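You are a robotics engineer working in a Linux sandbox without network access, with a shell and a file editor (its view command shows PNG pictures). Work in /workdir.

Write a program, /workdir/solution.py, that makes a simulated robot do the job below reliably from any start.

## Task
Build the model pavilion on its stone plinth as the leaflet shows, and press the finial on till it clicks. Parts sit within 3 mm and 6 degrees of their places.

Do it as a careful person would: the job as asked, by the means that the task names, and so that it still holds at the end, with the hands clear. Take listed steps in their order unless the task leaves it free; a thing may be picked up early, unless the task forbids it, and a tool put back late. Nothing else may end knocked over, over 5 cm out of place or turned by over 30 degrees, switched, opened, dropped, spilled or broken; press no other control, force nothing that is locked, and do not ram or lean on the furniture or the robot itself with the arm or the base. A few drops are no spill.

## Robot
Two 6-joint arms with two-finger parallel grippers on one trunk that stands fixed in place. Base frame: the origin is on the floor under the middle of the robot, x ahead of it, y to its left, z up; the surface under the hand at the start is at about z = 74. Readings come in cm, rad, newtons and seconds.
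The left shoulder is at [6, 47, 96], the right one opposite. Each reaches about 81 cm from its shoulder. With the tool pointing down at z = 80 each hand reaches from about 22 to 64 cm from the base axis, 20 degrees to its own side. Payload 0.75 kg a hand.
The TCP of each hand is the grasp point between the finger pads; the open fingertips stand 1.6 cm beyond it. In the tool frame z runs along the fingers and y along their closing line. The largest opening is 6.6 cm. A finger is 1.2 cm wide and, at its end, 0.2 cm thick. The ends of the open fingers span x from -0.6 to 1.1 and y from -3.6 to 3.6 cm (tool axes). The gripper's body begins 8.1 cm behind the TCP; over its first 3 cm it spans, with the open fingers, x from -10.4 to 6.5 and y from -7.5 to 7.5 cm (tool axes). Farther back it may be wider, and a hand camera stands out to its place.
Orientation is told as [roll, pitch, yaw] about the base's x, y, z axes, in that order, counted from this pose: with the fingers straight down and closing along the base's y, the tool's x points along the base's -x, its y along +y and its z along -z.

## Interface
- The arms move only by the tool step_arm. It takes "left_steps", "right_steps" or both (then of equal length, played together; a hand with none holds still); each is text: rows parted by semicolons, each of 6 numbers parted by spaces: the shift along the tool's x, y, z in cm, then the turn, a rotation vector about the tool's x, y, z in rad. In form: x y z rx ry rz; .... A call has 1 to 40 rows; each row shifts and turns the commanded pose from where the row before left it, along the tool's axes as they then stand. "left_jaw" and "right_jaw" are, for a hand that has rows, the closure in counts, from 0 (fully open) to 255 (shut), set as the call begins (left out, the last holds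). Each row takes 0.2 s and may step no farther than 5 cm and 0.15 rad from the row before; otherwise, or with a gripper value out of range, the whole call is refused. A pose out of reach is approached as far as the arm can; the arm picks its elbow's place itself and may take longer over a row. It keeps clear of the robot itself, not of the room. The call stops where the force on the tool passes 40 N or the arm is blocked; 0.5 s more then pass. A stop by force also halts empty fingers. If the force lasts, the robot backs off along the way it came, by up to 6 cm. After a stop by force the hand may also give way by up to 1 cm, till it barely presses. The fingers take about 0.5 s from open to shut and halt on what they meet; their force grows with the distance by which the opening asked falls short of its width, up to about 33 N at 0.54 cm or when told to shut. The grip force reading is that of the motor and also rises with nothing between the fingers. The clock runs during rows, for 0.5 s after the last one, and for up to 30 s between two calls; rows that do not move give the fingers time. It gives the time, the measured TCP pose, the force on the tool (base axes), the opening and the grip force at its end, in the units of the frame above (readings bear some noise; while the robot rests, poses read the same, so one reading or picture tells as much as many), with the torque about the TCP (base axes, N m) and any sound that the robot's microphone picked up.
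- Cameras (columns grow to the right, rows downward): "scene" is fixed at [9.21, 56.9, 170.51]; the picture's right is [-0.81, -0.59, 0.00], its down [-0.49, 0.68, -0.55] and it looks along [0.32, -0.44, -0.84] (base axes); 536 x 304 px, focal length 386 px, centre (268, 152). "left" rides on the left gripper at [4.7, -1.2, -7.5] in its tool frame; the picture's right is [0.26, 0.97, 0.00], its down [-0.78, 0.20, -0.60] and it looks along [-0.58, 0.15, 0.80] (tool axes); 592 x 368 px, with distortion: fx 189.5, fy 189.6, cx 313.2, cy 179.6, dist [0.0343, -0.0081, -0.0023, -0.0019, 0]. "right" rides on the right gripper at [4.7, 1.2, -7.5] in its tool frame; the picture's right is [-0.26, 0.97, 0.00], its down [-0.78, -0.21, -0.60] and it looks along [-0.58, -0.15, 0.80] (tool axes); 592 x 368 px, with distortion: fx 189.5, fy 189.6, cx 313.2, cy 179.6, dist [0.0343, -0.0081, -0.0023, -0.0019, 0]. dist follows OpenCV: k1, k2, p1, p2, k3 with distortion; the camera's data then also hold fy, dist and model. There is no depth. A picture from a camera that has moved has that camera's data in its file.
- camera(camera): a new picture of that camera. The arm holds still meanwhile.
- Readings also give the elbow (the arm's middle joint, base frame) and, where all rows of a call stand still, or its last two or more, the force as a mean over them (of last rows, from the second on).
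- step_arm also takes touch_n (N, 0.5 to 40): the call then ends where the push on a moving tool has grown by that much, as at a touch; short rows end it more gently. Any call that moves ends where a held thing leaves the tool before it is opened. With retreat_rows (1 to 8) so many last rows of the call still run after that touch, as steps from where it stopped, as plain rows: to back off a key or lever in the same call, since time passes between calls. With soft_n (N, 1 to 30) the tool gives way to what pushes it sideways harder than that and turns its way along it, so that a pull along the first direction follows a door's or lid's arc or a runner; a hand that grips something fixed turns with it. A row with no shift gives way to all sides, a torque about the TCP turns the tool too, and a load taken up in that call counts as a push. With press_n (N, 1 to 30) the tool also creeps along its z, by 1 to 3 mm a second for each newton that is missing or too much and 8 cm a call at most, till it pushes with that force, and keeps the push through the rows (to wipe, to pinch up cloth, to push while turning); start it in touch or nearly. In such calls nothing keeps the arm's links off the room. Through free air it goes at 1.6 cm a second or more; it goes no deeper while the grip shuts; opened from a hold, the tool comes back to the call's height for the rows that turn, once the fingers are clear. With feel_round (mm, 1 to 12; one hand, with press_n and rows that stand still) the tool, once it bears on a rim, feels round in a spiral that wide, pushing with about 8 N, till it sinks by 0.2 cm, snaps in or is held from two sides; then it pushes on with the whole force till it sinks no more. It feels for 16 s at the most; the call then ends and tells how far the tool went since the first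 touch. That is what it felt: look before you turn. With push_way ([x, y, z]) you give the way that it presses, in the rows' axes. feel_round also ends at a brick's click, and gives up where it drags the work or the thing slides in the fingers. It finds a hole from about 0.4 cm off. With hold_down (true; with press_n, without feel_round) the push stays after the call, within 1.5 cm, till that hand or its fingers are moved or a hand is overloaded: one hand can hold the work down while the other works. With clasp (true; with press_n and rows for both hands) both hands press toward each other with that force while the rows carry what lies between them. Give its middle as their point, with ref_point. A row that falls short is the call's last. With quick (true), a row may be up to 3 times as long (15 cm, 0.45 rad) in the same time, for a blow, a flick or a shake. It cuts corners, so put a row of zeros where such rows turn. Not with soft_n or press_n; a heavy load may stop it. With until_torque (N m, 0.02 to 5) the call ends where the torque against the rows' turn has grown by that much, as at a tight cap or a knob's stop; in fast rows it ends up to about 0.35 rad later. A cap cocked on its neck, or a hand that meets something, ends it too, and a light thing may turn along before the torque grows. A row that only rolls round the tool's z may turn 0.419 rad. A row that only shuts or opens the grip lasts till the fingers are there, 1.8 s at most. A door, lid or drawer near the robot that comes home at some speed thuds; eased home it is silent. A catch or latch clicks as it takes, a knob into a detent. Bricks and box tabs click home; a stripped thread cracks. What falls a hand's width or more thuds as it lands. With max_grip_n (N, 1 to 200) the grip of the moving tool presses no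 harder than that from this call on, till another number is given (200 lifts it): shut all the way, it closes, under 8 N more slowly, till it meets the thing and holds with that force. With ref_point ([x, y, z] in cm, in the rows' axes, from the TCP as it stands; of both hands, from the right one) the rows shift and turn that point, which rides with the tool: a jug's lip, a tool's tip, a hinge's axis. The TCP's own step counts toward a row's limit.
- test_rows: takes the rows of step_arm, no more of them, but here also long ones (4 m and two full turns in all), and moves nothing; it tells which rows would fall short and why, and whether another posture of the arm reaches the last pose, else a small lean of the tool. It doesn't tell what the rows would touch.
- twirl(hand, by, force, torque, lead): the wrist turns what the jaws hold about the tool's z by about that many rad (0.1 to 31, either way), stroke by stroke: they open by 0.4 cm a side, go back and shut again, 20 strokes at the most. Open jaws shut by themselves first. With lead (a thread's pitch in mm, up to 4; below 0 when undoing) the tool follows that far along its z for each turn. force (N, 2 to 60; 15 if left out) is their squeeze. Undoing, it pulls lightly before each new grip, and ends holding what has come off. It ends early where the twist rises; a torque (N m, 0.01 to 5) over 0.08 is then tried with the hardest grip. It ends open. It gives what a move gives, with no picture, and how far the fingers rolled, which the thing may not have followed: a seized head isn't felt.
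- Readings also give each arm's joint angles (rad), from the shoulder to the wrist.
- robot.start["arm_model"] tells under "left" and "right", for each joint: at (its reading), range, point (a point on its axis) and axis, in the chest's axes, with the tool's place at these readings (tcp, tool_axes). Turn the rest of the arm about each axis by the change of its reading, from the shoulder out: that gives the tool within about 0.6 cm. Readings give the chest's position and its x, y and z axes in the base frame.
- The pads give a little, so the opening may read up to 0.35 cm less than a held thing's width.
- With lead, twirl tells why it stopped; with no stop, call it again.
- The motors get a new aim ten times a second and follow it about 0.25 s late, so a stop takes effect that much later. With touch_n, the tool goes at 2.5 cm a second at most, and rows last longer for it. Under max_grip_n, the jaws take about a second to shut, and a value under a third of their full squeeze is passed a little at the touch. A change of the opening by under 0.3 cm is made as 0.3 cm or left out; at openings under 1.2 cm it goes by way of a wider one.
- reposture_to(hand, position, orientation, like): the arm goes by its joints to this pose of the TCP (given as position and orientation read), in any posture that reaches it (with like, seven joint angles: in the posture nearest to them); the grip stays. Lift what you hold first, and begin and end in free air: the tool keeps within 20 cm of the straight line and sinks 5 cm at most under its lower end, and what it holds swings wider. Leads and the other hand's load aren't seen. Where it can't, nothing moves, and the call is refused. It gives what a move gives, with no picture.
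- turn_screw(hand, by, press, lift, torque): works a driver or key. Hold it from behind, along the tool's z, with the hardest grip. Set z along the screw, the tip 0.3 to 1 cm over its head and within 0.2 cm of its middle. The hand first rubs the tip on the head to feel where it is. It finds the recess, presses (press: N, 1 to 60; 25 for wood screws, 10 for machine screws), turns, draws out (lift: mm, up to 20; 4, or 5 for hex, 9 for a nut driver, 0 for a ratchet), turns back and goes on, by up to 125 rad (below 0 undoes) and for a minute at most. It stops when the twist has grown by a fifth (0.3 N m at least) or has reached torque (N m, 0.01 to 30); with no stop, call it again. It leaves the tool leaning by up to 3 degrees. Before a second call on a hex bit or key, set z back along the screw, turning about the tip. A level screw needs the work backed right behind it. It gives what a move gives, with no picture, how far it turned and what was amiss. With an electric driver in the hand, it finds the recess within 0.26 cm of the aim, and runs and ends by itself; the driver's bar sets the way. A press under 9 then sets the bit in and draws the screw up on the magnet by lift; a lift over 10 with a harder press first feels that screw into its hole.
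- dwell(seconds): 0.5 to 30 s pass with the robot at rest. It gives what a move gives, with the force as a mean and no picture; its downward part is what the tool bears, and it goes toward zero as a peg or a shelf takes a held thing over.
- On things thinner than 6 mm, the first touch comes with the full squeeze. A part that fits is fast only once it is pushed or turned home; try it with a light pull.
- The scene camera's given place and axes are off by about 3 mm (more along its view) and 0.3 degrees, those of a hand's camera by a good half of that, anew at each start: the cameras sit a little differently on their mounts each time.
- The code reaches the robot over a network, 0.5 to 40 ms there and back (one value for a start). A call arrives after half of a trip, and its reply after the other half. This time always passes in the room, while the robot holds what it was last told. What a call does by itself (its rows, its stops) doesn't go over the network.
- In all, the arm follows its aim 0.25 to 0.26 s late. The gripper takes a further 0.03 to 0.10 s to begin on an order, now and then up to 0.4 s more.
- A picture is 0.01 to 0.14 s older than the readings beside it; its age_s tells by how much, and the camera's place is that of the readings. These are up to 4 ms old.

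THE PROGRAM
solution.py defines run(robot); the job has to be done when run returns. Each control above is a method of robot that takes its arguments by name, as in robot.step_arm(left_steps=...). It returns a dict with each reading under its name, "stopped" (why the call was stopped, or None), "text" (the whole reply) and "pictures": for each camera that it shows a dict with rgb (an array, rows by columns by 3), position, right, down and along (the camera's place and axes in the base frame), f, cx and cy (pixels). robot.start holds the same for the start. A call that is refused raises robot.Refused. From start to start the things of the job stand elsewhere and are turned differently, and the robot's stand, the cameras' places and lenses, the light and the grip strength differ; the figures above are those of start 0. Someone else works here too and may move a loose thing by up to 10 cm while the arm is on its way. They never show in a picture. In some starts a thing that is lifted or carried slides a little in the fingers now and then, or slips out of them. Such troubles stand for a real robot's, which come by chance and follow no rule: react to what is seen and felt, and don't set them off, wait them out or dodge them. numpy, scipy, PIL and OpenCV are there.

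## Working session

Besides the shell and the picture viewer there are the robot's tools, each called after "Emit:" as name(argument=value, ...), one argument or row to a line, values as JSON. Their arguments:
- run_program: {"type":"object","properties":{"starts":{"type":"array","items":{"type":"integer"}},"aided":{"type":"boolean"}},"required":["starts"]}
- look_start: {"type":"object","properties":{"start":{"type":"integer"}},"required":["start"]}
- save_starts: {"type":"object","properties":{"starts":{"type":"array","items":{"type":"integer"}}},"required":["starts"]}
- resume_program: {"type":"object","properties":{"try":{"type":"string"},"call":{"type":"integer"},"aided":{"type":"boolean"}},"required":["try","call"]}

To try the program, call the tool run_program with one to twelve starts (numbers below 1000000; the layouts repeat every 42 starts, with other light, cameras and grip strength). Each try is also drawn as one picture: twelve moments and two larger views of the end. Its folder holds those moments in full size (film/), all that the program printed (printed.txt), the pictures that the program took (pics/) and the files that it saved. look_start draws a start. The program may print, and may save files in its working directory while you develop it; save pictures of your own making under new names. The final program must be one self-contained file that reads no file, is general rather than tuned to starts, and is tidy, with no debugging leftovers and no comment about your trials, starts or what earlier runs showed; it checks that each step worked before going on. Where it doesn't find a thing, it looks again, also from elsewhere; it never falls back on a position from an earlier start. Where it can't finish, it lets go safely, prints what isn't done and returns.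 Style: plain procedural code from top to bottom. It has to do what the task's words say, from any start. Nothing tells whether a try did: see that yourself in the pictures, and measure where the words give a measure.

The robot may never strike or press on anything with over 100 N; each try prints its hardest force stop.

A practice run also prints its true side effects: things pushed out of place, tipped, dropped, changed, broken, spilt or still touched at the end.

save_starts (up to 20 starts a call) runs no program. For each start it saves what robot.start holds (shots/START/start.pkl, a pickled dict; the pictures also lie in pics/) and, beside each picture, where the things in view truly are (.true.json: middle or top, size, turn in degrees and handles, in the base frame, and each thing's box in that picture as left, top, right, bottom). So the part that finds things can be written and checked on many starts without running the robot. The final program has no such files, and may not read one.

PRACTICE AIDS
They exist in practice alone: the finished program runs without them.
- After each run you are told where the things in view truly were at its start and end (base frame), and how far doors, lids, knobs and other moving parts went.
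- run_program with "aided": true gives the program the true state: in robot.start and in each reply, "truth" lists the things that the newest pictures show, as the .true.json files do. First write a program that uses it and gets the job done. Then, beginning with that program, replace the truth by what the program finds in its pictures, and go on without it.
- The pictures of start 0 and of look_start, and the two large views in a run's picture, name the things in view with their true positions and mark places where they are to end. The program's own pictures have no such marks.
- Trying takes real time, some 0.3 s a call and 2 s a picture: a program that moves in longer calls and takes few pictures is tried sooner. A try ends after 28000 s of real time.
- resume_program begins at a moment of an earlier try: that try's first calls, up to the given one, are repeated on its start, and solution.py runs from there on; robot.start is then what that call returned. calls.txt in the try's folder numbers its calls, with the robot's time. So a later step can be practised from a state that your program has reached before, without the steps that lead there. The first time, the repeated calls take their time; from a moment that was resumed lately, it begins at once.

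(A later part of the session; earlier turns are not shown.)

```bash
cd /workdir; cat src/80_steps.py
```

```text
# ---------------------------------------------------------------- seating a part

def slots(kind, support, places, depth, reach, *leeways, inset=0.0):
    """The places on the plinth that one of the leaflet's steps fills.

    A part goes depth into its support, and its fit reaches out by reach. A leeway tells by how much it may
    miss along x, along y and in turn as it passes the rim. A part with two leeways goes in one end after
    the other, each aimed inset toward the middle.
    """
    return [{'kind': kind, 'support': support, 'place': place, 'depth': depth, 'reach': reach,
             'leeways': np.array(leeways), 'inset': inset} for place in places]


STEPS = [
    slots('table', 'plinth', shift([1.6 * Z]), 0.8, 0, (0.055, 0.055, 9)),
    slots('railing', 'plinth', spin(Z, QUARTER * np.array([0, 1, 3])) @ shift([0, BAY, 1.6]), 0.8, 4.2,
          (0.2, 0.04, 0.03), (0.1, 0.15, 0.06), inset=0.25),
    slots('column', 'plinth', shift(at_height(CORNERS, 1.0)), 1.4, 0, (0.045, 0.045, 9)),
    slots('beam', 'column', shift([[0, y, 11.2] for y in (-BAY, BAY)]), 1.3, BAY, (0.1, 0.1, 0.018)),
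    slots('beam', 'beam', shift([[x, 0, 12.6] for x in (-BAY, BAY)]) @ spin(Z, QUARTER) @ OVERTURNED, 0.7, BAY,
          (0.045, 0.12, 0.015), (0.045, 0.15, 0.04)),
    slots('large roof', 'beam', shift([11.9 * Z]), 0.7, 4.6, (0.07, 0.07, 0.015)),
    slots('lantern', 'large roof', shift([16.3 * Z]), 0.8, 2.1, (0.045, 0.045, 0.02)),
    slots('small roof', 'lantern', shift([19.4 * Z]), 0.7, 1.7, (0.05, 0.05, 0.025)),
    slots('finial', 'small roof', shift([23.9 * Z]), 0.9, 0, (0.06, 0.06, 9)),
]
DIP = 0.6
SUNK = 0.63
HOME = 0.3


def supports_of(world, slot, place):
    return [thing for thing in on_site(world, 'plinth')
            if thing['kind'] == slot['support'] and length(thing['place'][:2, 3] - place[:2, 3]) < 9]


def goal_of(world, slot, point=np.zeros(3)):
    """The pose that a point of a part has in its slot, going by where the tops of its supports have been seen."""
    base, place = world['plinth']['pose'], slot['place'] @ shift(point)
    meant, seen = [], []
    for thing in supports_of(world, slot, place):
        points = thing['shape']['points']
        top = points[points[:, 2] > points[:, 2].max() - 0.01]
        meant += list(carry(base @ thing['place'], top))
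        seen += list(carry(thing['pose'], top))
    meant_middle, seen_middle = np.mean(meant, 0), np.mean(seen, 0)
    turn = np.angle(np.vdot((meant - meant_middle) @ [1, 1j, 0], (seen - seen_middle) @ [1, 1j, 0]))
    return shift(seen_middle) @ spin(Z, turn) @ shift(-meant_middle) @ base @ place


def lean_under(world, slot):
    """How far a loosely fitting part on top of the columns is likely to end off its place.

    That is as far as its supports have been seen to stand off theirs, and as the arm drifts outward while it sinks.
    """
    if slot['support'] in ('plinth', slot['kind']) or slot['kind'] == 'finial':
        return np.zeros(2)
    offset = np.mean([thing['seen'] - thing['place'] for thing in supports_of(world, slot, slot['place'])], 0)
    return np.clip((world['plinth']['pose'] @ offset)[:2, 3] + [0.04, 0], -0.15, 0.15)


def turned_to(world, slot, part):
    """A slot, in that of its symmetries which is nearest to how a part stands."""
    places = slot['place'] @ symmetries(part['kind'])
    return dict(slot, place=places[((world['plinth']['pose'] @ places)[:, :3, 0] @ part['pose'][:3, 0]).argmax()])


def height_over(world, slot, part):
    """How far the highest side of a part's fit stands over its slot; infinite where it is not over it."""
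    goal = goal_of(world, turned_to(world, slot, part))
    miss = difference(part['pose'], goal)
    tilt = abs(goal[:3, 1] @ miss[3:]) if part['kind'] in ('railing', 'beam') else length(miss[3:5])
    note('  height', miss[2] + tilt * slot['reach'], miss * [10, 10, 10, 1000, 1000, 1000]) if length(miss) < 3 else 0
    swung = abs(miss[5]) * BAY * (part['kind'] == 'beam')
    over = length(miss[:2]) + swung < 0.6 and miss[2] > -0.7 and length(miss[3:]) < 0.2
    return miss[2] + tilt * slot['reach'] if over else np.inf


def is_home(world, slot, part):
    """Whether a part sits in its slot. Less is allowed a long part, whose one end may still lie on the rim."""
    if part['kind'] == 'finial':
        return 'clicked' in part
    return height_over(world, slot, part) <= (0.18 if part['kind'] in ('railing', 'beam') else HOME)


def entries(world, arm, slot):
    """The points of a held part that have yet to pass the rim, in turn, each with its goal and leeway."""
    part, depth, reach = arm['held'], slot['depth'], slot['reach']
    if len(slot['leeways']) == 1:
        sunk = height_over(world, slot, part) < SUNK * depth
        return [] if sunk else [(np.zeros(3), goal_of(world, slot), slot['leeways'][0])]
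    upright = np.sign(slot['place'][2, 2])
    ends = {side: np.array([side * reach, 0, 2 * depth * (upright < 0)]) for side in (1, -1)}
    goals = {side: goal_of(world, slot, end - side * slot['inset'] * X) for side, end in ends.items()}
    misses = {side: (part['pose'] @ shift(end) - goals[side])[:3, 3] for side, end in ends.items()}
    sunk = [side for side, miss in misses.items() if -1 < miss[2] < SUNK * depth and length(miss[:2]) < 0.6]
    pad, camera = carry(inverse(arm['grip']), np.array([PAD, CAMERA_MOUNT[arm['hand']][:3, 3]]))[:, 0]
    lowest = min(ends, key=lambda side: misses[side][2])
    first = lowest if misses[lowest][2] < depth - 0.15 else np.sign(-pad if abs(pad) > 1.7 else camera + 1.5)
    skew = np.cross(goals[1][:3, 0], unit((goals[1] - goals[-1])[:3, 3]))[2]
    slant = spin(Z, upright * skew) @ spin(Y, upright * first * DIP / (2 * reach))
    return [(ends[side], goals[side] @ slant, leeway)
            for side, leeway in zip((first, -first), slot['leeways']) if side not in sunk]


def hovering(world, arm, slot, gap):
    """The tool's pose in which the point of its part that goes in next is a gap over the rim."""
    point, goal, _ = entries(world, arm, slot)[0]
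    return shift((slot['depth'] + gap) * Z) @ goal @ shift(-point) @ inverse(arm['grip'])


def approach(world, arm, slot):
    """Brings a held part high over its slot, and down to the rim where there is most room; tells if it is there."""
    if not entries(world, arm, slot):
        return True
    things = without(surroundings(world, arm), *supports_of(world, slot, slot['place']))
    asides = shift(at_height(np.vstack([circle(radius, 8) for radius in (0, 0.8, 1.6)]), 0))
    joints = joints_for(arm, asides[:, None] @ [hovering(world, arm, slot, gap) for gap in (0.8, 2.5, 4, 5.5)])
    levels = np.isfinite(strain(joints, GRACE)).cumprod(1).sum(1)
    best = (arm_room(arm, joints[:, 0], things, 1.5) + 10 * (levels > 1)).argmax()
    return (travel(world, arm, joints[best, max(levels[best] - 1, 1)]) and grip_unchanged(world, arm)
            and all(glide(world, arm, asides[best] @ hovering(world, arm, slot, gap), 0.3 * gap) for gap in (3, 1)))


def watch(world, worker, tool, group, slot):
    """Brings the other hand's camera to where it best shows a part at its slot, clear of the worker's tool pose."""
    watcher, part = other_arm(world, worker), group[0][0]
    groups = [group] + site_groups(world, 'plinth')
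    things = surroundings(world, watcher) + arm_things(worker, joints_for(worker, tool))
    things += hand_things(tool @ BACKED_OFF, WIDE_OPEN) + hand_things(shift(3 * Z) @ tool, worker['width'])
    things += [make_thing(part['kind'], shift(height * Z) @ goal_of(world, slot)) for height in (0, 2)]
    own = view_from(world, worker, worker['joints'])
    postures = np.vstack([vantages(world, watcher, part['pose'][:3, 3], near, 1.4 * near, things)[:12]
                          for near in (11, 15, 21, 29)])[:32]
    rows = []
    for point in np.outer([1, -1], slot['reach'] * X):
        goal = goal_of(world, slot, point)
        supports = [freedom(thing, groups, goal[:3, 3])
                    for thing in supports_of(world, slot, slot['place'] @ shift(point))]
        relative = freedom(part, groups, goal[:3, 3]) - np.mean(supports, 0)
        rows += list(weighing(goal, slot['leeways'][0], 0.5, 1).T @ relative)
    rows = np.pad(rows, ((0, 0), (0, 12)))

    def doubt(joints):
        views = [dict(own), view_from(world, watcher, joints)]
        _, information = fit(views, groups, world['things'], (0,), 4 * VIEW_SLACK)
        return np.trace(rows @ np.linalg.solve(information + np.eye(len(information)), rows.T))

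    return any(travel(world, watcher, joints, WIDE_OPEN, alone=False) for joints in sorted(postures, key=doubt)[:4])


def sight(world, group, least=0.3):
    """Measures a part and the pavilion with both hands' cameras; tells whether both show, the part by least or more."""
    shares = measure(world, list(world['arms'].values()), [group] + site_groups(world, 'plinth'), 4 * VIEW_SLACK)
    standing = shares[1:].max() >= 0.35 and shares[1:].min() >= 0.2
    world['doubts'] = 0 if standing else world['doubts'] + 1
    if not standing and len(on_site(world, 'plinth')) == 1:
        lose(world, world['plinth'])
    return standing and shares[0] > least


def weighing(goal, leeway, height, tilt):
    """The matrix that weighs the six figures of a miss at goal: the less leeway, the more."""
    weights = [0.05 / leeway[0], 0.05 / leeway[1], height, tilt, tilt, 0.05 / leeway[2]]
    return np.kron(np.eye(2), spin(Z, yaw_of(goal))[:3, :3]) * weights


def lower(world, arm, frame, goal, leeway, rim_height, floor, lean=np.zeros(2)):
    """Lowers a frame riding on the tool in small steps to floor over its goal, and past the rim only while in line.

    Past the rim, the play in the fit is used to make up for lean. It ends early where the part is held up,
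    and on top of the columns, which give way, also where it sinks much less than it is told to.
    """
    friction = friction_of(arm)
    miss = difference(goal, tool_pose(arm) @ frame)
    waited = stalled = behind = 0
    for count in range(30):
        over, off = -miss[2] - rim_height, miss @ weighing(goal, leeway, 0, 0)
        if -miss[2] < floor or stalled >= (3 if over < 0.15 else 5) or (behind > 0.55 and goal[2, 3] > TABLE_Z + 10):
            break
        if over > 0.15 and not stalled:
            friction = friction_of(arm)
        allowed = 0.05 + 0.003 * waited
        descend = over < -0.15 or length(off) < allowed + 0.1 * max(over - 0.15, 0) + 0.04 * (over < 0.05)
        step = miss * [0.8, 0.8, 0, 0.5, 0.5, 0.8]
        if over < -0.15:
            step = 0.5 * step - np.r_[1.1 * lean, np.clip(-miss[2] - floor + 0.05, 0.15, 0.3), 0, 0, 0]
            creep(world, arm, frame, step, np.eye(6)[:, :3])
        elif over > 0.15 and (count == 0 or abs(off[5]) > allowed or (not descend and waited % 5 == 4)):
            descend = False
            poise(world, arm, frame, step, weighing(goal, leeway, 0.1, 1))
        else:
            step[2] = -0.17 if descend else np.clip(0.25 - over, -0.17, 0.2)
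            creep(world, arm, frame, step, weighing(goal, leeway, 1 if descend else 0.3 if over > 0.1 else 0.7, 0))
        note('  lower', miss @ weighing(goal, [0.005, 0.005, 5e-5], 10, 1000), descend, stalled)
        before, miss = miss, difference(goal, tool_pose(arm) @ frame)
        waited += not descend
        sunk = miss[2] - before[2]
        stalled = 0 if sunk > 0.04 else stalled + (1 if descend else 0.5 * (step[2] < -0.1))
        behind = max(behind - step[2] - sunk, 0) * (over < 0.15)
    ease_off(world, arm, friction)


def line_up(world, arm, slot):
    """Brings a held part over its slot: only a little up from a rim that it has just missed, else clear of it."""
    point, goal, _ = entries(world, arm, slot)[0]
    miss = difference(arm['held']['pose'] @ shift(point), goal)
    if miss[2] < slot['depth'] + 0.45:
        if miss[2] > 0 and length(miss[:2]) < 0.5 and length(miss[3:]) < 0.12:
            return glide(world, arm, hovering(world, arm, slot, 0.3), 0.18)
        glide(world, arm, shift((slot['depth'] + 0.8 - miss[2]) * Z) @ tool_pose(arm))
    return glide(world, arm, hovering(world, arm, slot, 0.7), 0.3)


def lay_in(world, arm, slot, point, goal, leeway):
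    """Brings down the second end of a held part; a railing is slid against the far end of its slot for that."""
    frame = arm['grip'] @ shift(point)
    if slot['kind'] == 'railing':
        way = -np.sign(point[0]) * goal[:3, 0]
        slide = max(way @ (goal - tool_pose(arm) @ frame)[:3, 3], 0.15) * way
        shove(world, arm, frame, slide - np.outer([0.05, 0.05, 0.05, 0.3, 0.6, 0.6], Z),
              2.5 * way - np.outer([0, 0, 0, 1, 4, 4], Z))
    else:
        lower(world, arm, frame, goal, leeway, slot['depth'], 0.06)


def insert(world, arm, slot):
    """Works a held part into its slot, end by end and with a look after each move; tells whether it may be let go.

    What stays on the rim is raised and tried again, aimed off by a growing scatter.
    """
    part, misses, lowered, laid = arm['held'], 0, False, 0
    for _ in range(18):
        if 'clicked' in part or not sight(world, in_hand(arm), 0.42 if part['kind'] == 'finial' else 0.3):
            break
        ways = entries(world, arm, slot)
        begun = len(ways) < len(slot['leeways'])
        if not ways or (begun and laid == 2):
            return True
        point, goal, leeway = ways[0]
        miss = difference(goal, part['pose'] @ shift(point))
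        note('  insert', len(ways), lowered, point[0], miss @ weighing(goal, [0.005, 0.005, 5e-5], 10, 1000))
        laid = laid + 1 if begun else 0
        if begun:
            lay_in(world, arm, slot, point, goal, leeway)
        elif lowered and misses == 4:
            break
        elif lowered or length(miss * [1, 1, 0, 8, 8, 5]) > 0.4:
            misses, lowered = misses + lowered, False
            line_up(world, arm, slot)
        else:
            aside = shift(world['random'].normal(0, min(0.012 * misses, 0.05), 3) * [1, 1, 0])
            floor = slot['depth'] - 0.36 if ways[1:] else 0.06
            lower(world, arm, arm['grip'] @ shift(point), aside @ goal, leeway, slot['depth'], floor,
                  lean_under(world, slot))
            lowered = True
    return 'clicked' in part


def check(world, part, slot):
    """Looks where a part that is free of the hands has come to rest; where it does not show, it counts as lost."""
    part['pose'] = nudged(part['pose'], 0.5 * difference(goal_of(world, slot), part['pose']))
    if not (sight(world, ([part], LET_GO)) or 'clicked' in part):
        lose(world, part)


def astride(world, slot):
    """Where an upper beam is set down first: beside the lower ones' notches.

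    That is on their inner side if it can well be pushed from there, since a load on the outer side tips them up.
    """
    aims = {side: dict(slot, place=shift(slot['depth'] * Z) @ slot['place'] @ shift(0.55 * side * Y))
            for side in (1, -1)}
    costs = {side: poke_costs(world, goal_of(world, aim, 0.2 * side * Y) @ flank(0, side)).min()
             + 1.2 * (length(aim['place'][:2, 3]) > BAY) for side, aim in aims.items()}
    return aims[min(costs, key=costs.get)]


def seat(world, arm, slot):
    """Puts a held part into its slot; once it is in, lets go and looks how it sits."""
    part, aim = arm['held'], astride(world, slot) if slot['kind'] == slot['support'] else slot
    if not (approach(world, arm, aim)
            and watch(world, arm, goal_of(world, aim) @ inverse(arm['grip']), in_hand(arm), aim)):
        return
    if not insert(world, arm, aim):
        for rise in slot['depth'] + 0.8, 3.5 * (slot['support'] == 'plinth'):
            glide(world, arm, shift(rise * Z) @ tool_pose(arm))
        return
    if part['kind'] == 'finial':
        bear_on(world, arm, arm['grip'], -Z, 1.2)
    let_go(world, arm, arm['width'] + 1.7)
    part['nudges'] = 0
    check(world, part, aim)


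# ---------------------------------------------------------------- pushing with the fingertips

READY = shift(-0.6 * X)
PUSH_HEIGHT = 0.8


def poke_costs(world, touch):
    """For each arm and poke: the cost of making ready to push at this pose, along its x."""
    things = [ROOM] + without(world['things'], *(arm['held'] for arm in world['arms'].values()))
    return np.array([tool_costs(world['arms'][hand], touch @ READY @ pokes(), 0, things) for hand in HANDS])


def flank(along, side):
    """The pose, in a beam's frame, at which it is pushed from one side."""
    return shift([along, 0.8 * side, PUSH_HEIGHT]) @ spin(Z, -QUARTER * side)


def touch_for(world, slot, part):
    """Where, in its own frame, a beam or railing on its slot's rim has to be pushed; None if that cannot help.

    A beam that does not give way is tried from other sides in turn.
    """
    if part['kind'] not in ('railing', 'beam') or part['pose'][2, 2] * slot['place'][2, 2] < 0.95:
        return None
    ends = np.outer([1, -1], slot['reach'] * X) + PUSH_HEIGHT * Z
    misses = np.array([(inverse(goal_of(world, slot, end)) @ part['pose'] @ shift(end))[:3, 3] for end in ends])
    heights = np.abs(misses[:, 2]) / slot['depth']
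    high, raised = heights.argmax(), heights > 0.5 * heights.max()
    if np.abs(misses).max() > 2 or (heights.min() > 0.7 and slot['kind'] != slot['support']):
        return None
    sideways, nudges = misses[raised, 1].mean(), part.get('nudges', 0)
    if part['kind'] == 'railing' or heights[high] > 1.5 or (abs(sideways) < 0.12 and nudges % 2):
        along = misses[high, 0] - 0.18 * np.sign(misses[high, 0]) * (nudges in (2, 3))
        side = np.sign(ends[high, 0] if part['kind'] == 'railing' else along)
        return shift([side * part['shape']['points'][:, 0].max(), 0, PUSH_HEIGHT]) @ spin(Z, QUARTER * (1 + side))
    return flank(0.5 * ends[raised, 0].mean(), np.sign(sideways))


def nudge(world, part, slot):
    """Pushes a part that lies on its slot's rim so that it drops in; tells whether there was a way to try."""
    slot = turned_to(world, slot, part)
    touch = touch_for(world, slot, part)
    part['nudges'] = part.get('nudges', 0) + (touch is not None)
    if touch is None or part['nudges'] > 6:
        return False
    costs = poke_costs(world, part['pose'] @ touch)
    which, best = np.unravel_index((costs + world['random'].uniform(0, 0.1, costs.shape)).argmin(), costs.shape)
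    arm, ready, group = world['arms'][HANDS[which]], touch @ READY @ pokes()[best], ([part], LET_GO)
    if np.isinf(costs.min()) or not travel(world, arm, joints_for(arm, part['pose'] @ ready @ BACKED_OFF), 0):
        return False
    if not (watch(world, arm, part['pose'] @ ready, group, slot) and sight(world, group)):
        lose(world, part)
    elif not is_home(world, slot, part):
        tool, way = part['pose'] @ ready, (part['pose'] @ touch)[:3, 0]
        if come_up(world, arm, tool):
            distance = way @ (goal_of(world, slot) @ touch @ pokes()[best] - tool_pose(arm))[:3, 3] + 0.35
            note('  nudge', touch[:3, 3], touch[:3, 0], distance)
            shove(world, arm, FINGERTIP, np.outer(np.linspace(0.3, distance, 8), way), np.zeros(3))
        back_off(world, arm, tool)
        check(world, part, slot)
    return True


def strokes_on(part):
    """Ways to shift a lying part: the fingertips' start and stroke, how far they press down, and the pose left.

    They push square to its sides or, pressed on the top of a flat part, drag it toward a shoulder.
    """
    points, middle = carry(part['pose'], part['shape']['points']), middle_of(part)
    box = at_height(cv2.boxPoints(cv2.minAreaRect(np.float32(points[:, :2]))), max(points[:, 2].min(), TABLE_Z) + 0.35)

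    def pose_after(place, way, distance):
        lever = np.cross(place - middle, way)[2]
        turn = distance * lever / (lever ** 2 + part['shape']['radius'] ** 2 / 3)
        return shift(middle + (distance - turn * lever) * way) @ spin(Z, turn) @ shift(-middle) @ part['pose']

    for k, distance in itertools.product(range(4), (2, 3.5, 5)):
        side, inward, height = box[k - 1] - box[k], unit(box[k - 2] - box[k - 1]), np.ptp(points[:, 2])
        for share, lead in itertools.product((0.1, 0.3, 0.5, 0.7, 0.9) if length(side) > 6 else (0.5,), (1.2, 2.2)):
            place = box[k] + share * side
            yield place - lead * inward, (distance + 0.8) * inward, 0, pose_after(place, inward, distance)
        for shoulder in SHOULDER.values() if height < 1.9 else ():
            place = box[k] + side / 2 + 1.2 * inward + height * Z
            way = unit((shoulder - place) * [1, 1, 0])
            yield place - 0.3 * way, distance * way, 1.6, pose_after(place, way, 0.8 * distance)


def awkwardness(world, part, pose):
    """How hard a part would be to take in this pose; where it could not be taken, the nearer and freer the better."""
    grasps = symmetries(part['kind'])[:, None] @ grasps_of(part['kind'])
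    others, probes = without(world['things'], part), carry(pose, part['shape']['probes'])
    costs = [hold_costs(arm, part['kind'], pose, grasps, [ROOM] + others, GRACE) for arm in world['arms'].values()]
    ease = np.exp(-np.array(costs)).sum() + 1e-3
    return cdist(probes, list(SHOULDER.values())).min() / 3 - np.log(ease) - 5 * gaps(probes, others, 0.6).min()


def rake(world, part):
    """Shifts a part that no hand can grip toward where that is easier; tells whether there was a way to try."""
    others, leans = [ROOM] + without(world['things'], part), spin(Y, QUARTER) @ pokes()[::3]
    present, least, best = awkwardness(world, part, part['pose']), np.inf, None
    ways = [(awkwardness(world, part, pose) + world['random'].uniform(0, 0.5), *way) for *way, pose in strokes_on(part)]
    for cost, start, stroke, depth in sorted(ways, key=lambda way: way[0]):
        for arm in world['arms'].values() if cost < min(least, present + 0.25) else ():
            tools = shift(start) @ leans
            costs = cost + np.maximum(tool_costs(arm, tools, 0, others + [part]),
                                      tool_costs(arm, shift(stroke) @ tools, 0, others))
            if costs.min() < least:
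                least, best = costs.min(), (arm, inverse(part['pose']) @ tools[costs.argmin()], stroke, depth)
    if best is None:
        return False
    arm, ready, stroke, depth = best
    note('  rake', least, present, (ready @ FINGERTIP)[:3, 3], stroke, depth, (part['pose'] @ ready)[:3, 2])
    if reach_for(world, arm, part, ready):
        if come_up(world, arm, part['pose'] @ ready, 0):
            for share in 0, 1:
                glide(world, arm, shift(share * stroke - depth * Z) @ part['pose'] @ ready, 0.5 + 2 * depth)
        back_off(world, arm, tool_pose(arm))
        lose(world, part)
    return True


def pull_plinth(world, arm, way, distance):
    """Pinches the plinth by the wall beside a railing's slot and pulls; gives the shift that this has made."""
    plinth, riders, opening, overrun = world['plinth'], on_site(world, 'plinth'), 3.2, 0.25
    walls = np.array([slot['place'] @ shift([x, 1.75, 0.8]) for slot in STEPS[1] for x in (-2.6, 0, 2.6)])
    frames = np.array([shift(PAD) @ spin(Y, tilt) @ spin(Z, turn)
                       for tilt in np.radians(np.arange(130, 231, 5)) for turn in (0, np.pi)])
    costs = tool_costs(arm, plinth['pose'] @ walls[:, None] @ inverse(frames), opening,
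                       [ROOM] + without(world['things'], plinth))
    costs += 0.15 * np.abs(np.cross(walls[:, :3, 3] @ plinth['pose'][:3, :3].T, way)[:, 2:])
    where, how = np.unravel_index(costs.argmin(), costs.shape)
    grasp, groups = walls[where] @ inverse(frames[how]), [(riders, ON_TABLE)]
    note('  wall', costs.min(), where, 130 + 5 * (how // 2) - 180)
    if not (np.isfinite(costs.min())
            and travel(world, arm, joints_for(arm, plinth['pose'] @ grasp @ BACKED_OFF), WIDE_OPEN)
            and still_there(world, arm, groups)):
        return np.zeros(3)
    before = plinth['pose']
    if come_up(world, arm, shift(1.3 * Z) @ before @ grasp, opening):
        lower(world, arm, frames[how], before @ walls[where], (0.5, 0.08, 0.1), 0.8, 0.2)
        play(world, arm, [], 5, 0)
        if abs(arm['width'] + PAD_GIVE - 2.35) < 0.3:
            held = inverse(tool_pose(arm)) @ before
            bear_on(world, arm, frames[how], way, distance - overrun)
            for thing in riders:
                thing['pose'] = shift((tool_pose(arm) @ held - before)[:3, 3] * [1, 1, 0]) @ thing['pose']
        play(world, arm, [], 3, arm['width'] + 0.35)
    back_off(world, arm, tool_pose(arm))
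    still_there(world, arm, groups)
    return (plinth['pose'] - before)[:3, 3]
```

```bash
cd /workdir; python3 - <<'E'
import ast,collections
src=open('solution.py').read(); t=ast.parse(src)
loads=collections.Counter(n.id for n in ast.walk(t) if isinstance(n,ast.Name) and isinstance(n.ctx,ast.Load))
top=[]
for n in t.body:
    if isinstance(n,(ast.FunctionDef,ast.ClassDef)): top.append(n.name)
    elif isinstance(n,(ast.Import,ast.ImportFrom)): top+=[(a.asname or a.name) for a in n.names]
    elif isinstance(n,ast.Assign): top+=[x.id for g in n.targets for x in ast.walk(g) if isinstance(x,ast.Name)]
print('unused top-level:',[x for x in top if not loads[x]])
for f in ast.walk(t):
    if isinstance(f,ast.FunctionDef):
        L={n.id for n in ast.walk(f) if isinstance(n,ast.Name) and isinstance(n.ctx,ast.Load)}
        S={n.id for n in ast.walk(f) if isinstance(n,ast.Name) and isinstance(n.ctx,ast.Store)}|{a.arg for a in f.args.args}
        if S-L-{'_'}: print(f.name,'unused',S-L-{'_'})
F=[(f.end_lineno-f.lineno+1,f.name) for f in t.body if isinstance(f,ast.FunctionDef)]
print(len(F),sorted(F)[-5:],'classes',[n.name for n in t.body if isinstance(n,ast.ClassDef)],'longest line',max(map(len,src.splitlines())))
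E
```

```text
unused top-level: ['run']
shaded_proposals unused {'score'}
186 [(33, 'lower'), (34, 'fill'), (34, 'measure'), (35, 'plan_for'), (39, 'fit')] classes ['Slipped'] longest line 120
```

Emit:
run_program(
  starts=[30244,30273,30283,30326,30376,30421,30466,30511,30554,30602,30649,30697],
)

```text
start 30244: the program ran to its end; ended at 1766 s after 1100 calls; force stops 0; side effects: none; picture: runs/056_start30244/film.png
truly, at the start (base frame, cm): 
truly, at the end (base frame, cm): stone plinth middle [49.0, 2.7, 75.2], turned -72.0 degrees; pavilion column middle [57.0, -0.5, 80.7], turned -14.0 degrees; pavilion column middle [46.5, -3.9, 80.7], turned -57.0 degrees; pavilion column middle [43.2, 6.6, 80.7], turned 61.0 degrees; pavilion railing middle [48.3, 8.2, 77.7], turned -162.0 degrees; pavilion railing middle [55.3, 4.7, 77.7], turned -72.0 degrees; pavilion railing middle [51.6, -2.2, 77.7], turned -162.0 degrees; model table middle [50.1, 3.0, 77.5], turned 118.0 degrees; pavilion beam middle [51.7, -2.3, 85.9], turned -162.0 degrees; pavilion beam middle [48.4, 8.3, 85.9], turned 18.0 degrees; large pavilion roof middle [50.1, 3.0, 88.5], turned -72.0 degrees; pavilion lantern middle [50.1, 3.1, 92.1], turned -162.0 degrees; small pavilion roof middle [50.1, 3.1, 96.1], turned -72.0 degrees; roof finial middle [50.1, 3.1, 99.7], turned -82.0 degrees; parts holder middle [35.6, 28.2, 74.9], turned -84.0 degrees
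The pavilion is built.

start 30273: the program ran to its end; ended at 1733 s after 1122 calls; force stops 0; side effects: none; picture: runs/056_start30273/film.png
truly, at the start (base frame, cm): 
truly, at the end (base frame, cm): stone plinth middle [39.9, -4.9, 75.2], turned -64.0 degrees; pavilion column middle [33.6, -1.8, 80.7], turned 39.0 degrees; pavilion column middle [48.2, -7.0, 80.7], turned -170.0 degrees; pavilion column middle [38.3, -11.7, 80.7], turned 175.0 degrees; pavilion column middle [43.5, 3.0, 80.7], turned -156.0 degrees; pavilion railing middle [43.2, -9.4, 77.7], turned 26.0 degrees; pavilion railing middle [38.5, 0.5, 77.7], turned -154.0 degrees; pavilion railing middle [45.8, -2.0, 77.7], turned -64.0 degrees; model table middle [40.9, -4.4, 77.5], turned -24.0 degrees; pavilion beam middle [35.9, -6.7, 85.9], turned -64.0 degrees; pavilion beam middle [45.9, -2.0, 85.9], turned 115.0 degrees; large pavilion roof middle [40.9, -4.5, 88.5], turned 116.0 degrees; pavilion lantern middle [40.9, -4.5, 92.2], turned 116.0 degrees; small pavilion roof middle [41.0, -4.4, 96.1], turned -154.0 degrees; roof finial middle [41.0, -4.4, 99.7], turned -90.0 degrees; parts holder middle [29.8, 22.4, 74.9], turned -88.0 degrees
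The pavilion is built.

start 30283: the program ran to its end; ended at 1912 s after 1196 calls; force stops 0; side effects: none; picture: runs/056_start30283/film.png
truly, at the start (base frame, cm): 
truly, at the end (base frame, cm): stone plinth middle [44.7, -2.6, 75.2], turned -79.0 degrees; pavilion column middle [52.3, -6.8, 80.7], turned -136.0 degrees; pavilion column middle [41.5, -8.9, 80.7], turned 44.0 degrees; pavilion column middle [50.2, 4.0, 80.7], turned -156.0 degrees; pavilion railing middle [46.8, -7.8, 77.7], turned 11.0 degrees; pavilion railing middle [44.7, 2.9, 77.7], turned 11.0 degrees; pavilion railing middle [51.2, -1.3, 77.7], turned 101.0 degrees; model table middle [45.9, -2.5, 77.5], turned -68.0 degrees; pavilion beam middle [46.9, -7.8, 85.9], turned 11.0 degrees; large pavilion roof middle [45.9, -2.4, 88.5], turned -170.0 degrees; pavilion lantern middle [45.9, -2.3, 92.2], turned -80.0 degrees; small pavilion roof middle [45.9, -2.3, 96.1], turned 100.0 degrees; roof finial middle [45.9, -2.3, 99.7], turned -180.0 degrees
The pavilion is built.

start 30326: the program ran to its end; ended at 2236 s after 1378 calls; force stops 0; side effects: none; picture: runs/056_start30326/film.png
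truly, at the start (base frame, cm): 
truly, at the end (base frame, cm): stone plinth middle [46.4, -0.8, 75.2], turned -88.0 degrees; pavilion column middle [53.2, -6.1, 80.7], turned -44.0 degrees; pavilion column middle [41.9, 4.5, 80.7], turned -118.0 degrees; pavilion railing middle [47.7, -6.3, 77.7], turned -178.0 degrees; pavilion railing middle [53.0, -0.6, 77.7], turned -88.0 degrees; pavilion railing middle [47.3, 4.7, 77.7], turned 2.0 degrees; model table middle [47.6, -0.8, 77.5], turned 160.0 degrees; pavilion beam middle [42.0, -0.9, 85.9], turned -88.0 degrees; large pavilion roof middle [47.5, -0.8, 88.5], turned -88.0 degrees; pavilion lantern middle [47.6, -0.8, 92.1], turned -178.0 degrees; small pavilion roof middle [47.6, -0.7, 96.1], turned 92.0 degrees; roof finial middle [47.6, -0.7, 99.7], turned -62.0 degrees; parts holder middle [35.3, 24.8, 74.9], turned -85.0 degrees
The pavilion is built.

start 30376: the program ran to its end; ended at 2177 s after 1301 calls; force stops 0; side effects: none; picture: runs/056_start30376/film.png
truly, at the start (base frame, cm): 
truly, at the end (base frame, cm): stone plinth middle [51.7, -9.8, 75.2], turned -88.0 degrees; pavilion column middle [58.5, -15.0, 80.7], turned -74.0 degrees; pavilion column middle [47.5, -15.4, 80.7], turned 0.0 degrees; pavilion column middle [47.2, -4.3, 80.7], turned -164.0 degrees; pavilion railing middle [52.9, -15.2, 77.7], turned -178.0 degrees; pavilion railing middle [58.3, -9.5, 77.7], turned -88.0 degrees; pavilion railing middle [52.6, -4.2, 77.7], turned -178.0 degrees; model table middle [52.8, -9.7, 77.5], turned -7.0 degrees; large pavilion roof middle [52.9, -9.6, 88.5], turned -88.0 degrees; pavilion lantern middle [52.9, -9.6, 92.2], turned -88.0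 degrees; small pavilion roof middle [52.9, -9.6, 96.1], turned 3.0 degrees; roof finial middle [52.9, -9.6, 99.7], turned 154.0 degrees
The pavilion is built.

start 30421: the program ran to its end; ended at 2591 s after 1597 calls; force stops 2, the hardest at 40 N; side effects: none; picture: runs/056_start30421/film.png
truly, at the start (base frame, cm): stone plinth middle [53.7, 1.4, 75.2], turned -80.0 degrees; pavilion column middle [49.0, 34.4, 80.2], turned -118.0 degrees; pavilion column middle [46.4, 29.4, 80.2], turned -118.0 degrees; pavilion column middle [44.0, 37.0, 80.2], turned -118.0 degrees; pavilion column middle [41.5, 32.0, 80.2], turned -118.0 degrees; pavilion railing middle [41.5, 26.1, 77.1], turned -28.0 degrees; pavilion railing middle [39.5, 22.1, 77.1], turned -28.0 degrees; pavilion railing middle [37.4, 18.1, 77.1], turned -28.0 degrees; model table middle [38.1, -10.1, 75.9], turned -76.0 degrees; pavilion beam middle [27.6, 10.4, 74.7], turned -91.0 degrees; pavilion beam middle [42.5, 47.5, 74.7], turned 35.0 degrees; pavilion beam middle [58.1, 30.9, 74.7], turned -85.0 degrees; pavilion beam middle [65.2, 31.0, 74.7], turned -116.0 degrees; large pavilion roof middle [55.7, -24.1, 76.6], turned 106.0 degrees; pavilion lantern middle [39.1, 8.0, 75.9], turned 98.0 degrees; small pavilion roof middle [36.7, -29.2, 76.7], turned 16.0 degrees
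truly, at the end (base frame, cm): stone plinth middle [52.9, -4.3, 75.2], turned -77.0 degrees; pavilion column middle [60.6, -8.1, 80.7], turned -133.0 degrees; pavilion column middle [47.3, 0.1, 80.7], turned -151.0 degrees; pavilion column middle [49.9, -10.6, 80.7], turned 28.0 degrees; pavilion railing middle [55.2, -9.4, 77.7], turned 13.0 degrees; pavilion railing middle [52.6, 1.3, 77.7], turned 13.0 degrees; pavilion railing middle [59.3, -2.8, 77.7], turned -77.0 degrees; large pavilion roof middle [54.1, -4.0, 88.5], turned 14.0 degrees; pavilion lantern middle [54.0, -4.0, 92.2], turned 104.0 degrees; small pavilion roof middle [54.0, -3.9, 96.1], turned -76.0 degrees; roof finial middle [54.0, -3.9, 99.7], turned 179.0 degrees; parts holder middle [41.9, 27.1, 74.9], turned -118.0 degrees
The pavilion is built.

start 30466: the program ran to its end; ended at 2073 s after 1268 calls; force stops 0; side effects: none; picture: runs/056_start30466/film.png
truly, at the start (base frame, cm): 
truly, at the end (base frame, cm): stone plinth middle [48.8, -7.2, 75.2], turned 5.0 degrees; pavilion column middle [53.7, -0.1, 80.7], turned -10.0 degrees; pavilion column middle [54.7, -11.1, 80.7], turned -69.0 degrees; pavilion column middle [43.7, -12.1, 80.7], turned -26.0 degrees; pavilion column middle [42.7, -1.1, 80.7], turned 126.0 degrees; pavilion railing middle [43.2, -6.6, 77.7], turned 96.0 degrees; pavilion railing middle [54.2, -5.6, 77.7], turned 95.0 degrees; pavilion railing middle [48.1, -0.6, 77.7], turned -174.0 degrees; model table middle [48.7, -6.1, 77.5], turned -110.0 degrees; pavilion beam middle [49.2, -11.6, 85.9], turned 5.0 degrees; large pavilion roof middle [48.8, -6.1, 88.4], turned -174.0 degrees; pavilion lantern middle [48.8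, -6.1, 92.1], turned -174.0 degrees; small pavilion roof middle [48.8, -6.1, 96.1], turned 97.0 degrees; roof finial middle [48.8, -6.1, 99.7], turned 174.0 degrees
The pavilion is built.

start 30511: the program ran to its end; ended at 2176 s after 1371 calls; force stops 0; side effects: none; picture: runs/056_start30511/film.png
truly, at the start (base frame, cm): stone plinth middle [58.0, -13.2, 75.2], turned -5.0 degrees; pavilion column middle [40.8, 17.3, 80.2], turned -92.0 degrees; pavilion column middle [40.6, 11.7, 80.2], turned -92.0 degrees; pavilion column middle [35.2, 17.6, 80.2], turned -92.0 degrees; pavilion column middle [35.0, 12.0, 80.2], turned -92.0 degrees; pavilion railing middle [37.6, 6.7, 77.1], turned -2.0 degrees; pavilion railing middle [37.4, 2.2, 77.1], turned -2.0 degrees; pavilion railing middle [37.2, -2.3, 77.1], turned -2.0 degrees; model table middle [67.5, 19.7, 75.9], turned -20.0 degrees; pavilion beam middle [39.7, 26.8, 74.7], turned -19.0 degrees; pavilion beam middle [50.8, 13.9, 74.7], turned -103.0 degrees; pavilion beam middle [56.6, 6.6, 74.7], turned -98.0 degrees; pavilion beam middle [62.6, 15.9, 74.7], turned -89.0 degrees; large pavilion roof middle [56.6, -44.2, 76.6], turned -100.0 degrees; pavilion lantern middle [31.8, -16.6, 75.9], turned -133.0 degrees; small pavilion roof middle [36.5, -41.7, 76.7], turned 36.0 degrees
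truly, at the end (base frame, cm): stone plinth middle [55.0, -14.7, 75.2], turned -4.0 degrees; pavilion column middle [49.2, -18.6, 80.7], turned -50.0 degrees; pavilion column middle [60.2, -19.4, 80.7], turned -108.0 degrees; pavilion column middle [50.0, -7.7, 80.7], turned -64.0 degrees; pavilion railing middle [49.6, -13.2, 77.7], turned 85.0 degrees; pavilion railing middle [60.8, -14.0, 77.7], turned 86.0 degrees; pavilion railing middle [55.5, -8.1, 77.7], turned -4.0 degrees; model table middle [55.1, -13.5, 77.5], turned 2.0 degrees; pavilion beam middle [55.6, -8.1, 85.9], turned 176.0 degrees; large pavilion roof middle [55.2, -13.6, 88.5], turned 176.0 degrees; pavilion lantern middle [55.2, -13.6, 92.1], turned -94.0 degrees; small pavilion roof middle [55.2, -13.6, 96.1], turned -4.0 degrees; roof finial middle [55.2, -13.6, 99.7], turned 151.0 degrees
The pavilion is built.

start 30554: the program ran to its end; ended at 1989 s after 1196 calls; force stops 0; side effects: none; picture: runs/056_start30554/film.png
truly, at the start (base frame, cm): 
truly, at the end (base frame, cm): stone plinth middle [48.2, -6.6, 75.2], turned 87.0 degrees; pavilion column middle [52.3, -12.3, 80.7], turned -138.0 degrees; pavilion column middle [42.0, -0.7, 80.7], turned 134.0 degrees; pavilion column middle [52.9, -1.3, 80.7], turned -138.0 degrees; pavilion railing middle [46.7, -12.0, 77.7], turned 177.0 degrees; pavilion railing middle [41.6, -6.1, 77.7], turned -93.0 degrees; pavilion railing middle [47.4, -1.0, 77.7], turned -3.0 degrees; model table middle [47.1, -6.5, 77.5], turned -137.0 degrees; large pavilion roof middle [47.2, -6.6, 88.5], turned 87.0 degrees; pavilion lantern middle [47.2, -6.6, 92.1], turned 177.0 degrees; small pavilion roof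 middle [47.2, -6.5, 96.1], turned 177.0 degrees; roof finial middle [47.2, -6.5, 99.7], turned 175.0 degrees
The pavilion is built.

start 30602: the program ran to its end; ended at 2267 s after 1403 calls; force stops 0; side effects: none; picture: runs/056_start30602/film.png
truly, at the start (base frame, cm): stone plinth middle [55.8, -3.3, 75.2], turned -6.0 degrees; pavilion column middle [43.4, 30.3, 80.2], turned -104.0 degrees; pavilion column middle [42.1, 24.9, 80.2], turned -104.0 degrees; pavilion column middle [38.0, 31.6, 80.2], turned -104.0 degrees; pavilion column middle [36.7, 26.2, 80.2], turned -104.0 degrees; pavilion railing middle [38.2, 20.5, 77.1], turned -14.0 degrees; pavilion railing middle [37.1, 16.1, 77.1], turned -14.0 degrees; pavilion railing middle [36.0, 11.8, 77.1], turned -14.0 degrees; model table middle [41.2, -1.9, 75.9], turned -14.0 degrees; pavilion beam middle [50.8, 31.5, 74.7], turned -93.0 degrees; pavilion beam middle [72.2, 21.3, 74.7], turned -83.0 degrees; pavilion beam middle [57.4, 23.6, 74.7], turned -84.0 degrees; pavilion beam middle [67.8, 20.3, 74.7], turned -89.0 degrees; large pavilion roof middle [61.6, -37.6, 76.6], turned 7.0 degrees; pavilion lantern middle [36.4, -22.1, 75.9], turned 52.0 degrees; small pavilion roof middle [40.7, -39.4, 76.7], turned 75.0 degrees
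truly, at the end (base frame, cm): stone plinth middle [51.9, -3.2, 75.2], turned -7.0 degrees; pavilion column middle [45.9, -6.9, 80.7], turned -157.0 degrees; pavilion column middle [56.8, -8.2, 80.7], turned 143.0 degrees; pavilion column middle [47.2, 4.0, 80.7], turned 128.0 degrees; pavilion railing middle [46.6, -1.4, 77.7], turned -97.0 degrees; pavilion railing middle [57.5, -2.7, 77.7], turned 83.0 degrees; model table middle [52.0, -2.1, 77.5], turned 56.0 degrees; pavilion beam middle [52.6, 3.4, 85.9], turned 173.0 degrees; pavilion beam middle [51.3, -7.6, 85.9], turned -7.0 degrees; pavilion beam middle [46.5, -1.4, 85.9], turned -97.0 degrees; large pavilion roof middle [52.1, -2.0, 88.5], turned -7.0 degrees; pavilion lantern middle [52.0, -2.0, 92.2], turned -7.0 degrees; small pavilion roof middle [52.1, -2.1, 96.1], turned -7.0 degrees; roof finial middle [52.1, -2.1, 99.7], turned 166.0 degrees
The pavilion is built.

start 30649: the program ran to its end; ended at 2304 s after 1389 calls; force stops 0; side effects: none; picture: runs/056_start30649/film.png
truly, at the start (base frame, cm): 
truly, at the end (base frame, cm): stone plinth middle [49.2, -3.6, 75.2], turned 126.0 degrees; pavilion column middle [40.6, -3.0, 80.7], turned 4.0 degrees; pavilion column middle [56.0, -5.5, 80.7], turned -113.0 degrees; pavilion column middle [47.1, -11.9, 80.7], turned 157.0 degrees; pavilion railing middle [51.5, -8.7, 77.7], turned 36.0 degrees; pavilion railing middle [43.8, -7.5, 77.7], turned 126.0 degrees; model table middle [48.3, -4.3, 77.5], turned -139.0 degrees; large pavilion roof middle [48.2, -4.3, 88.5], turned 126.0 degrees; pavilion lantern middle [48.3, -4.3, 92.1], turned 126.0 degrees; small pavilion roof middle [48.2, -4.3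, 96.1], turned 126.0 degrees; roof finial middle [48.2, -4.3, 99.7], turned -91.0 degrees; parts holder middle [35.5, 30.1, 74.9], turned -91.0 degrees
The pavilion is built.

start 30697: the program ran to its end; ended at 2109 s after 1352 calls; force stops 0; side effects: none; picture: runs/056_start30697/film.png
truly, at the start (base frame, cm): 
truly, at the end (base frame, cm): stone plinth middle [27.3, -4.3, 75.2], turned -101.0 degrees; pavilion column middle [24.1, 2.0, 80.7], turned -174.0 degrees; pavilion column middle [22.0, -8.9, 80.7], turned -55.0 degrees; pavilion railing middle [27.4, -9.9, 77.7], turned 169.0 degrees; pavilion railing middle [29.4, 0.9, 77.7], turned -11.0 degrees; model table middle [28.4, -4.5, 77.5], turned 10.0 degrees; pavilion beam middle [29.5, 0.9, 85.9], turned -11.0 degrees; pavilion beam middle [27.4, -9.9, 85.9], turned -11.0 degrees; large pavilion roof middle [28.4, -4.5, 88.5], turned -11.0 degrees; pavilion lantern middle [28.4, -4.5, 92.2], turned -11.0 degrees; small pavilion roof middle [28.5, -4.5, 96.1], turned 79.0 degrees; roof finial middle [28.5, -4.5, 99.7], turned -179.0 degrees
The pavilion is built.
```

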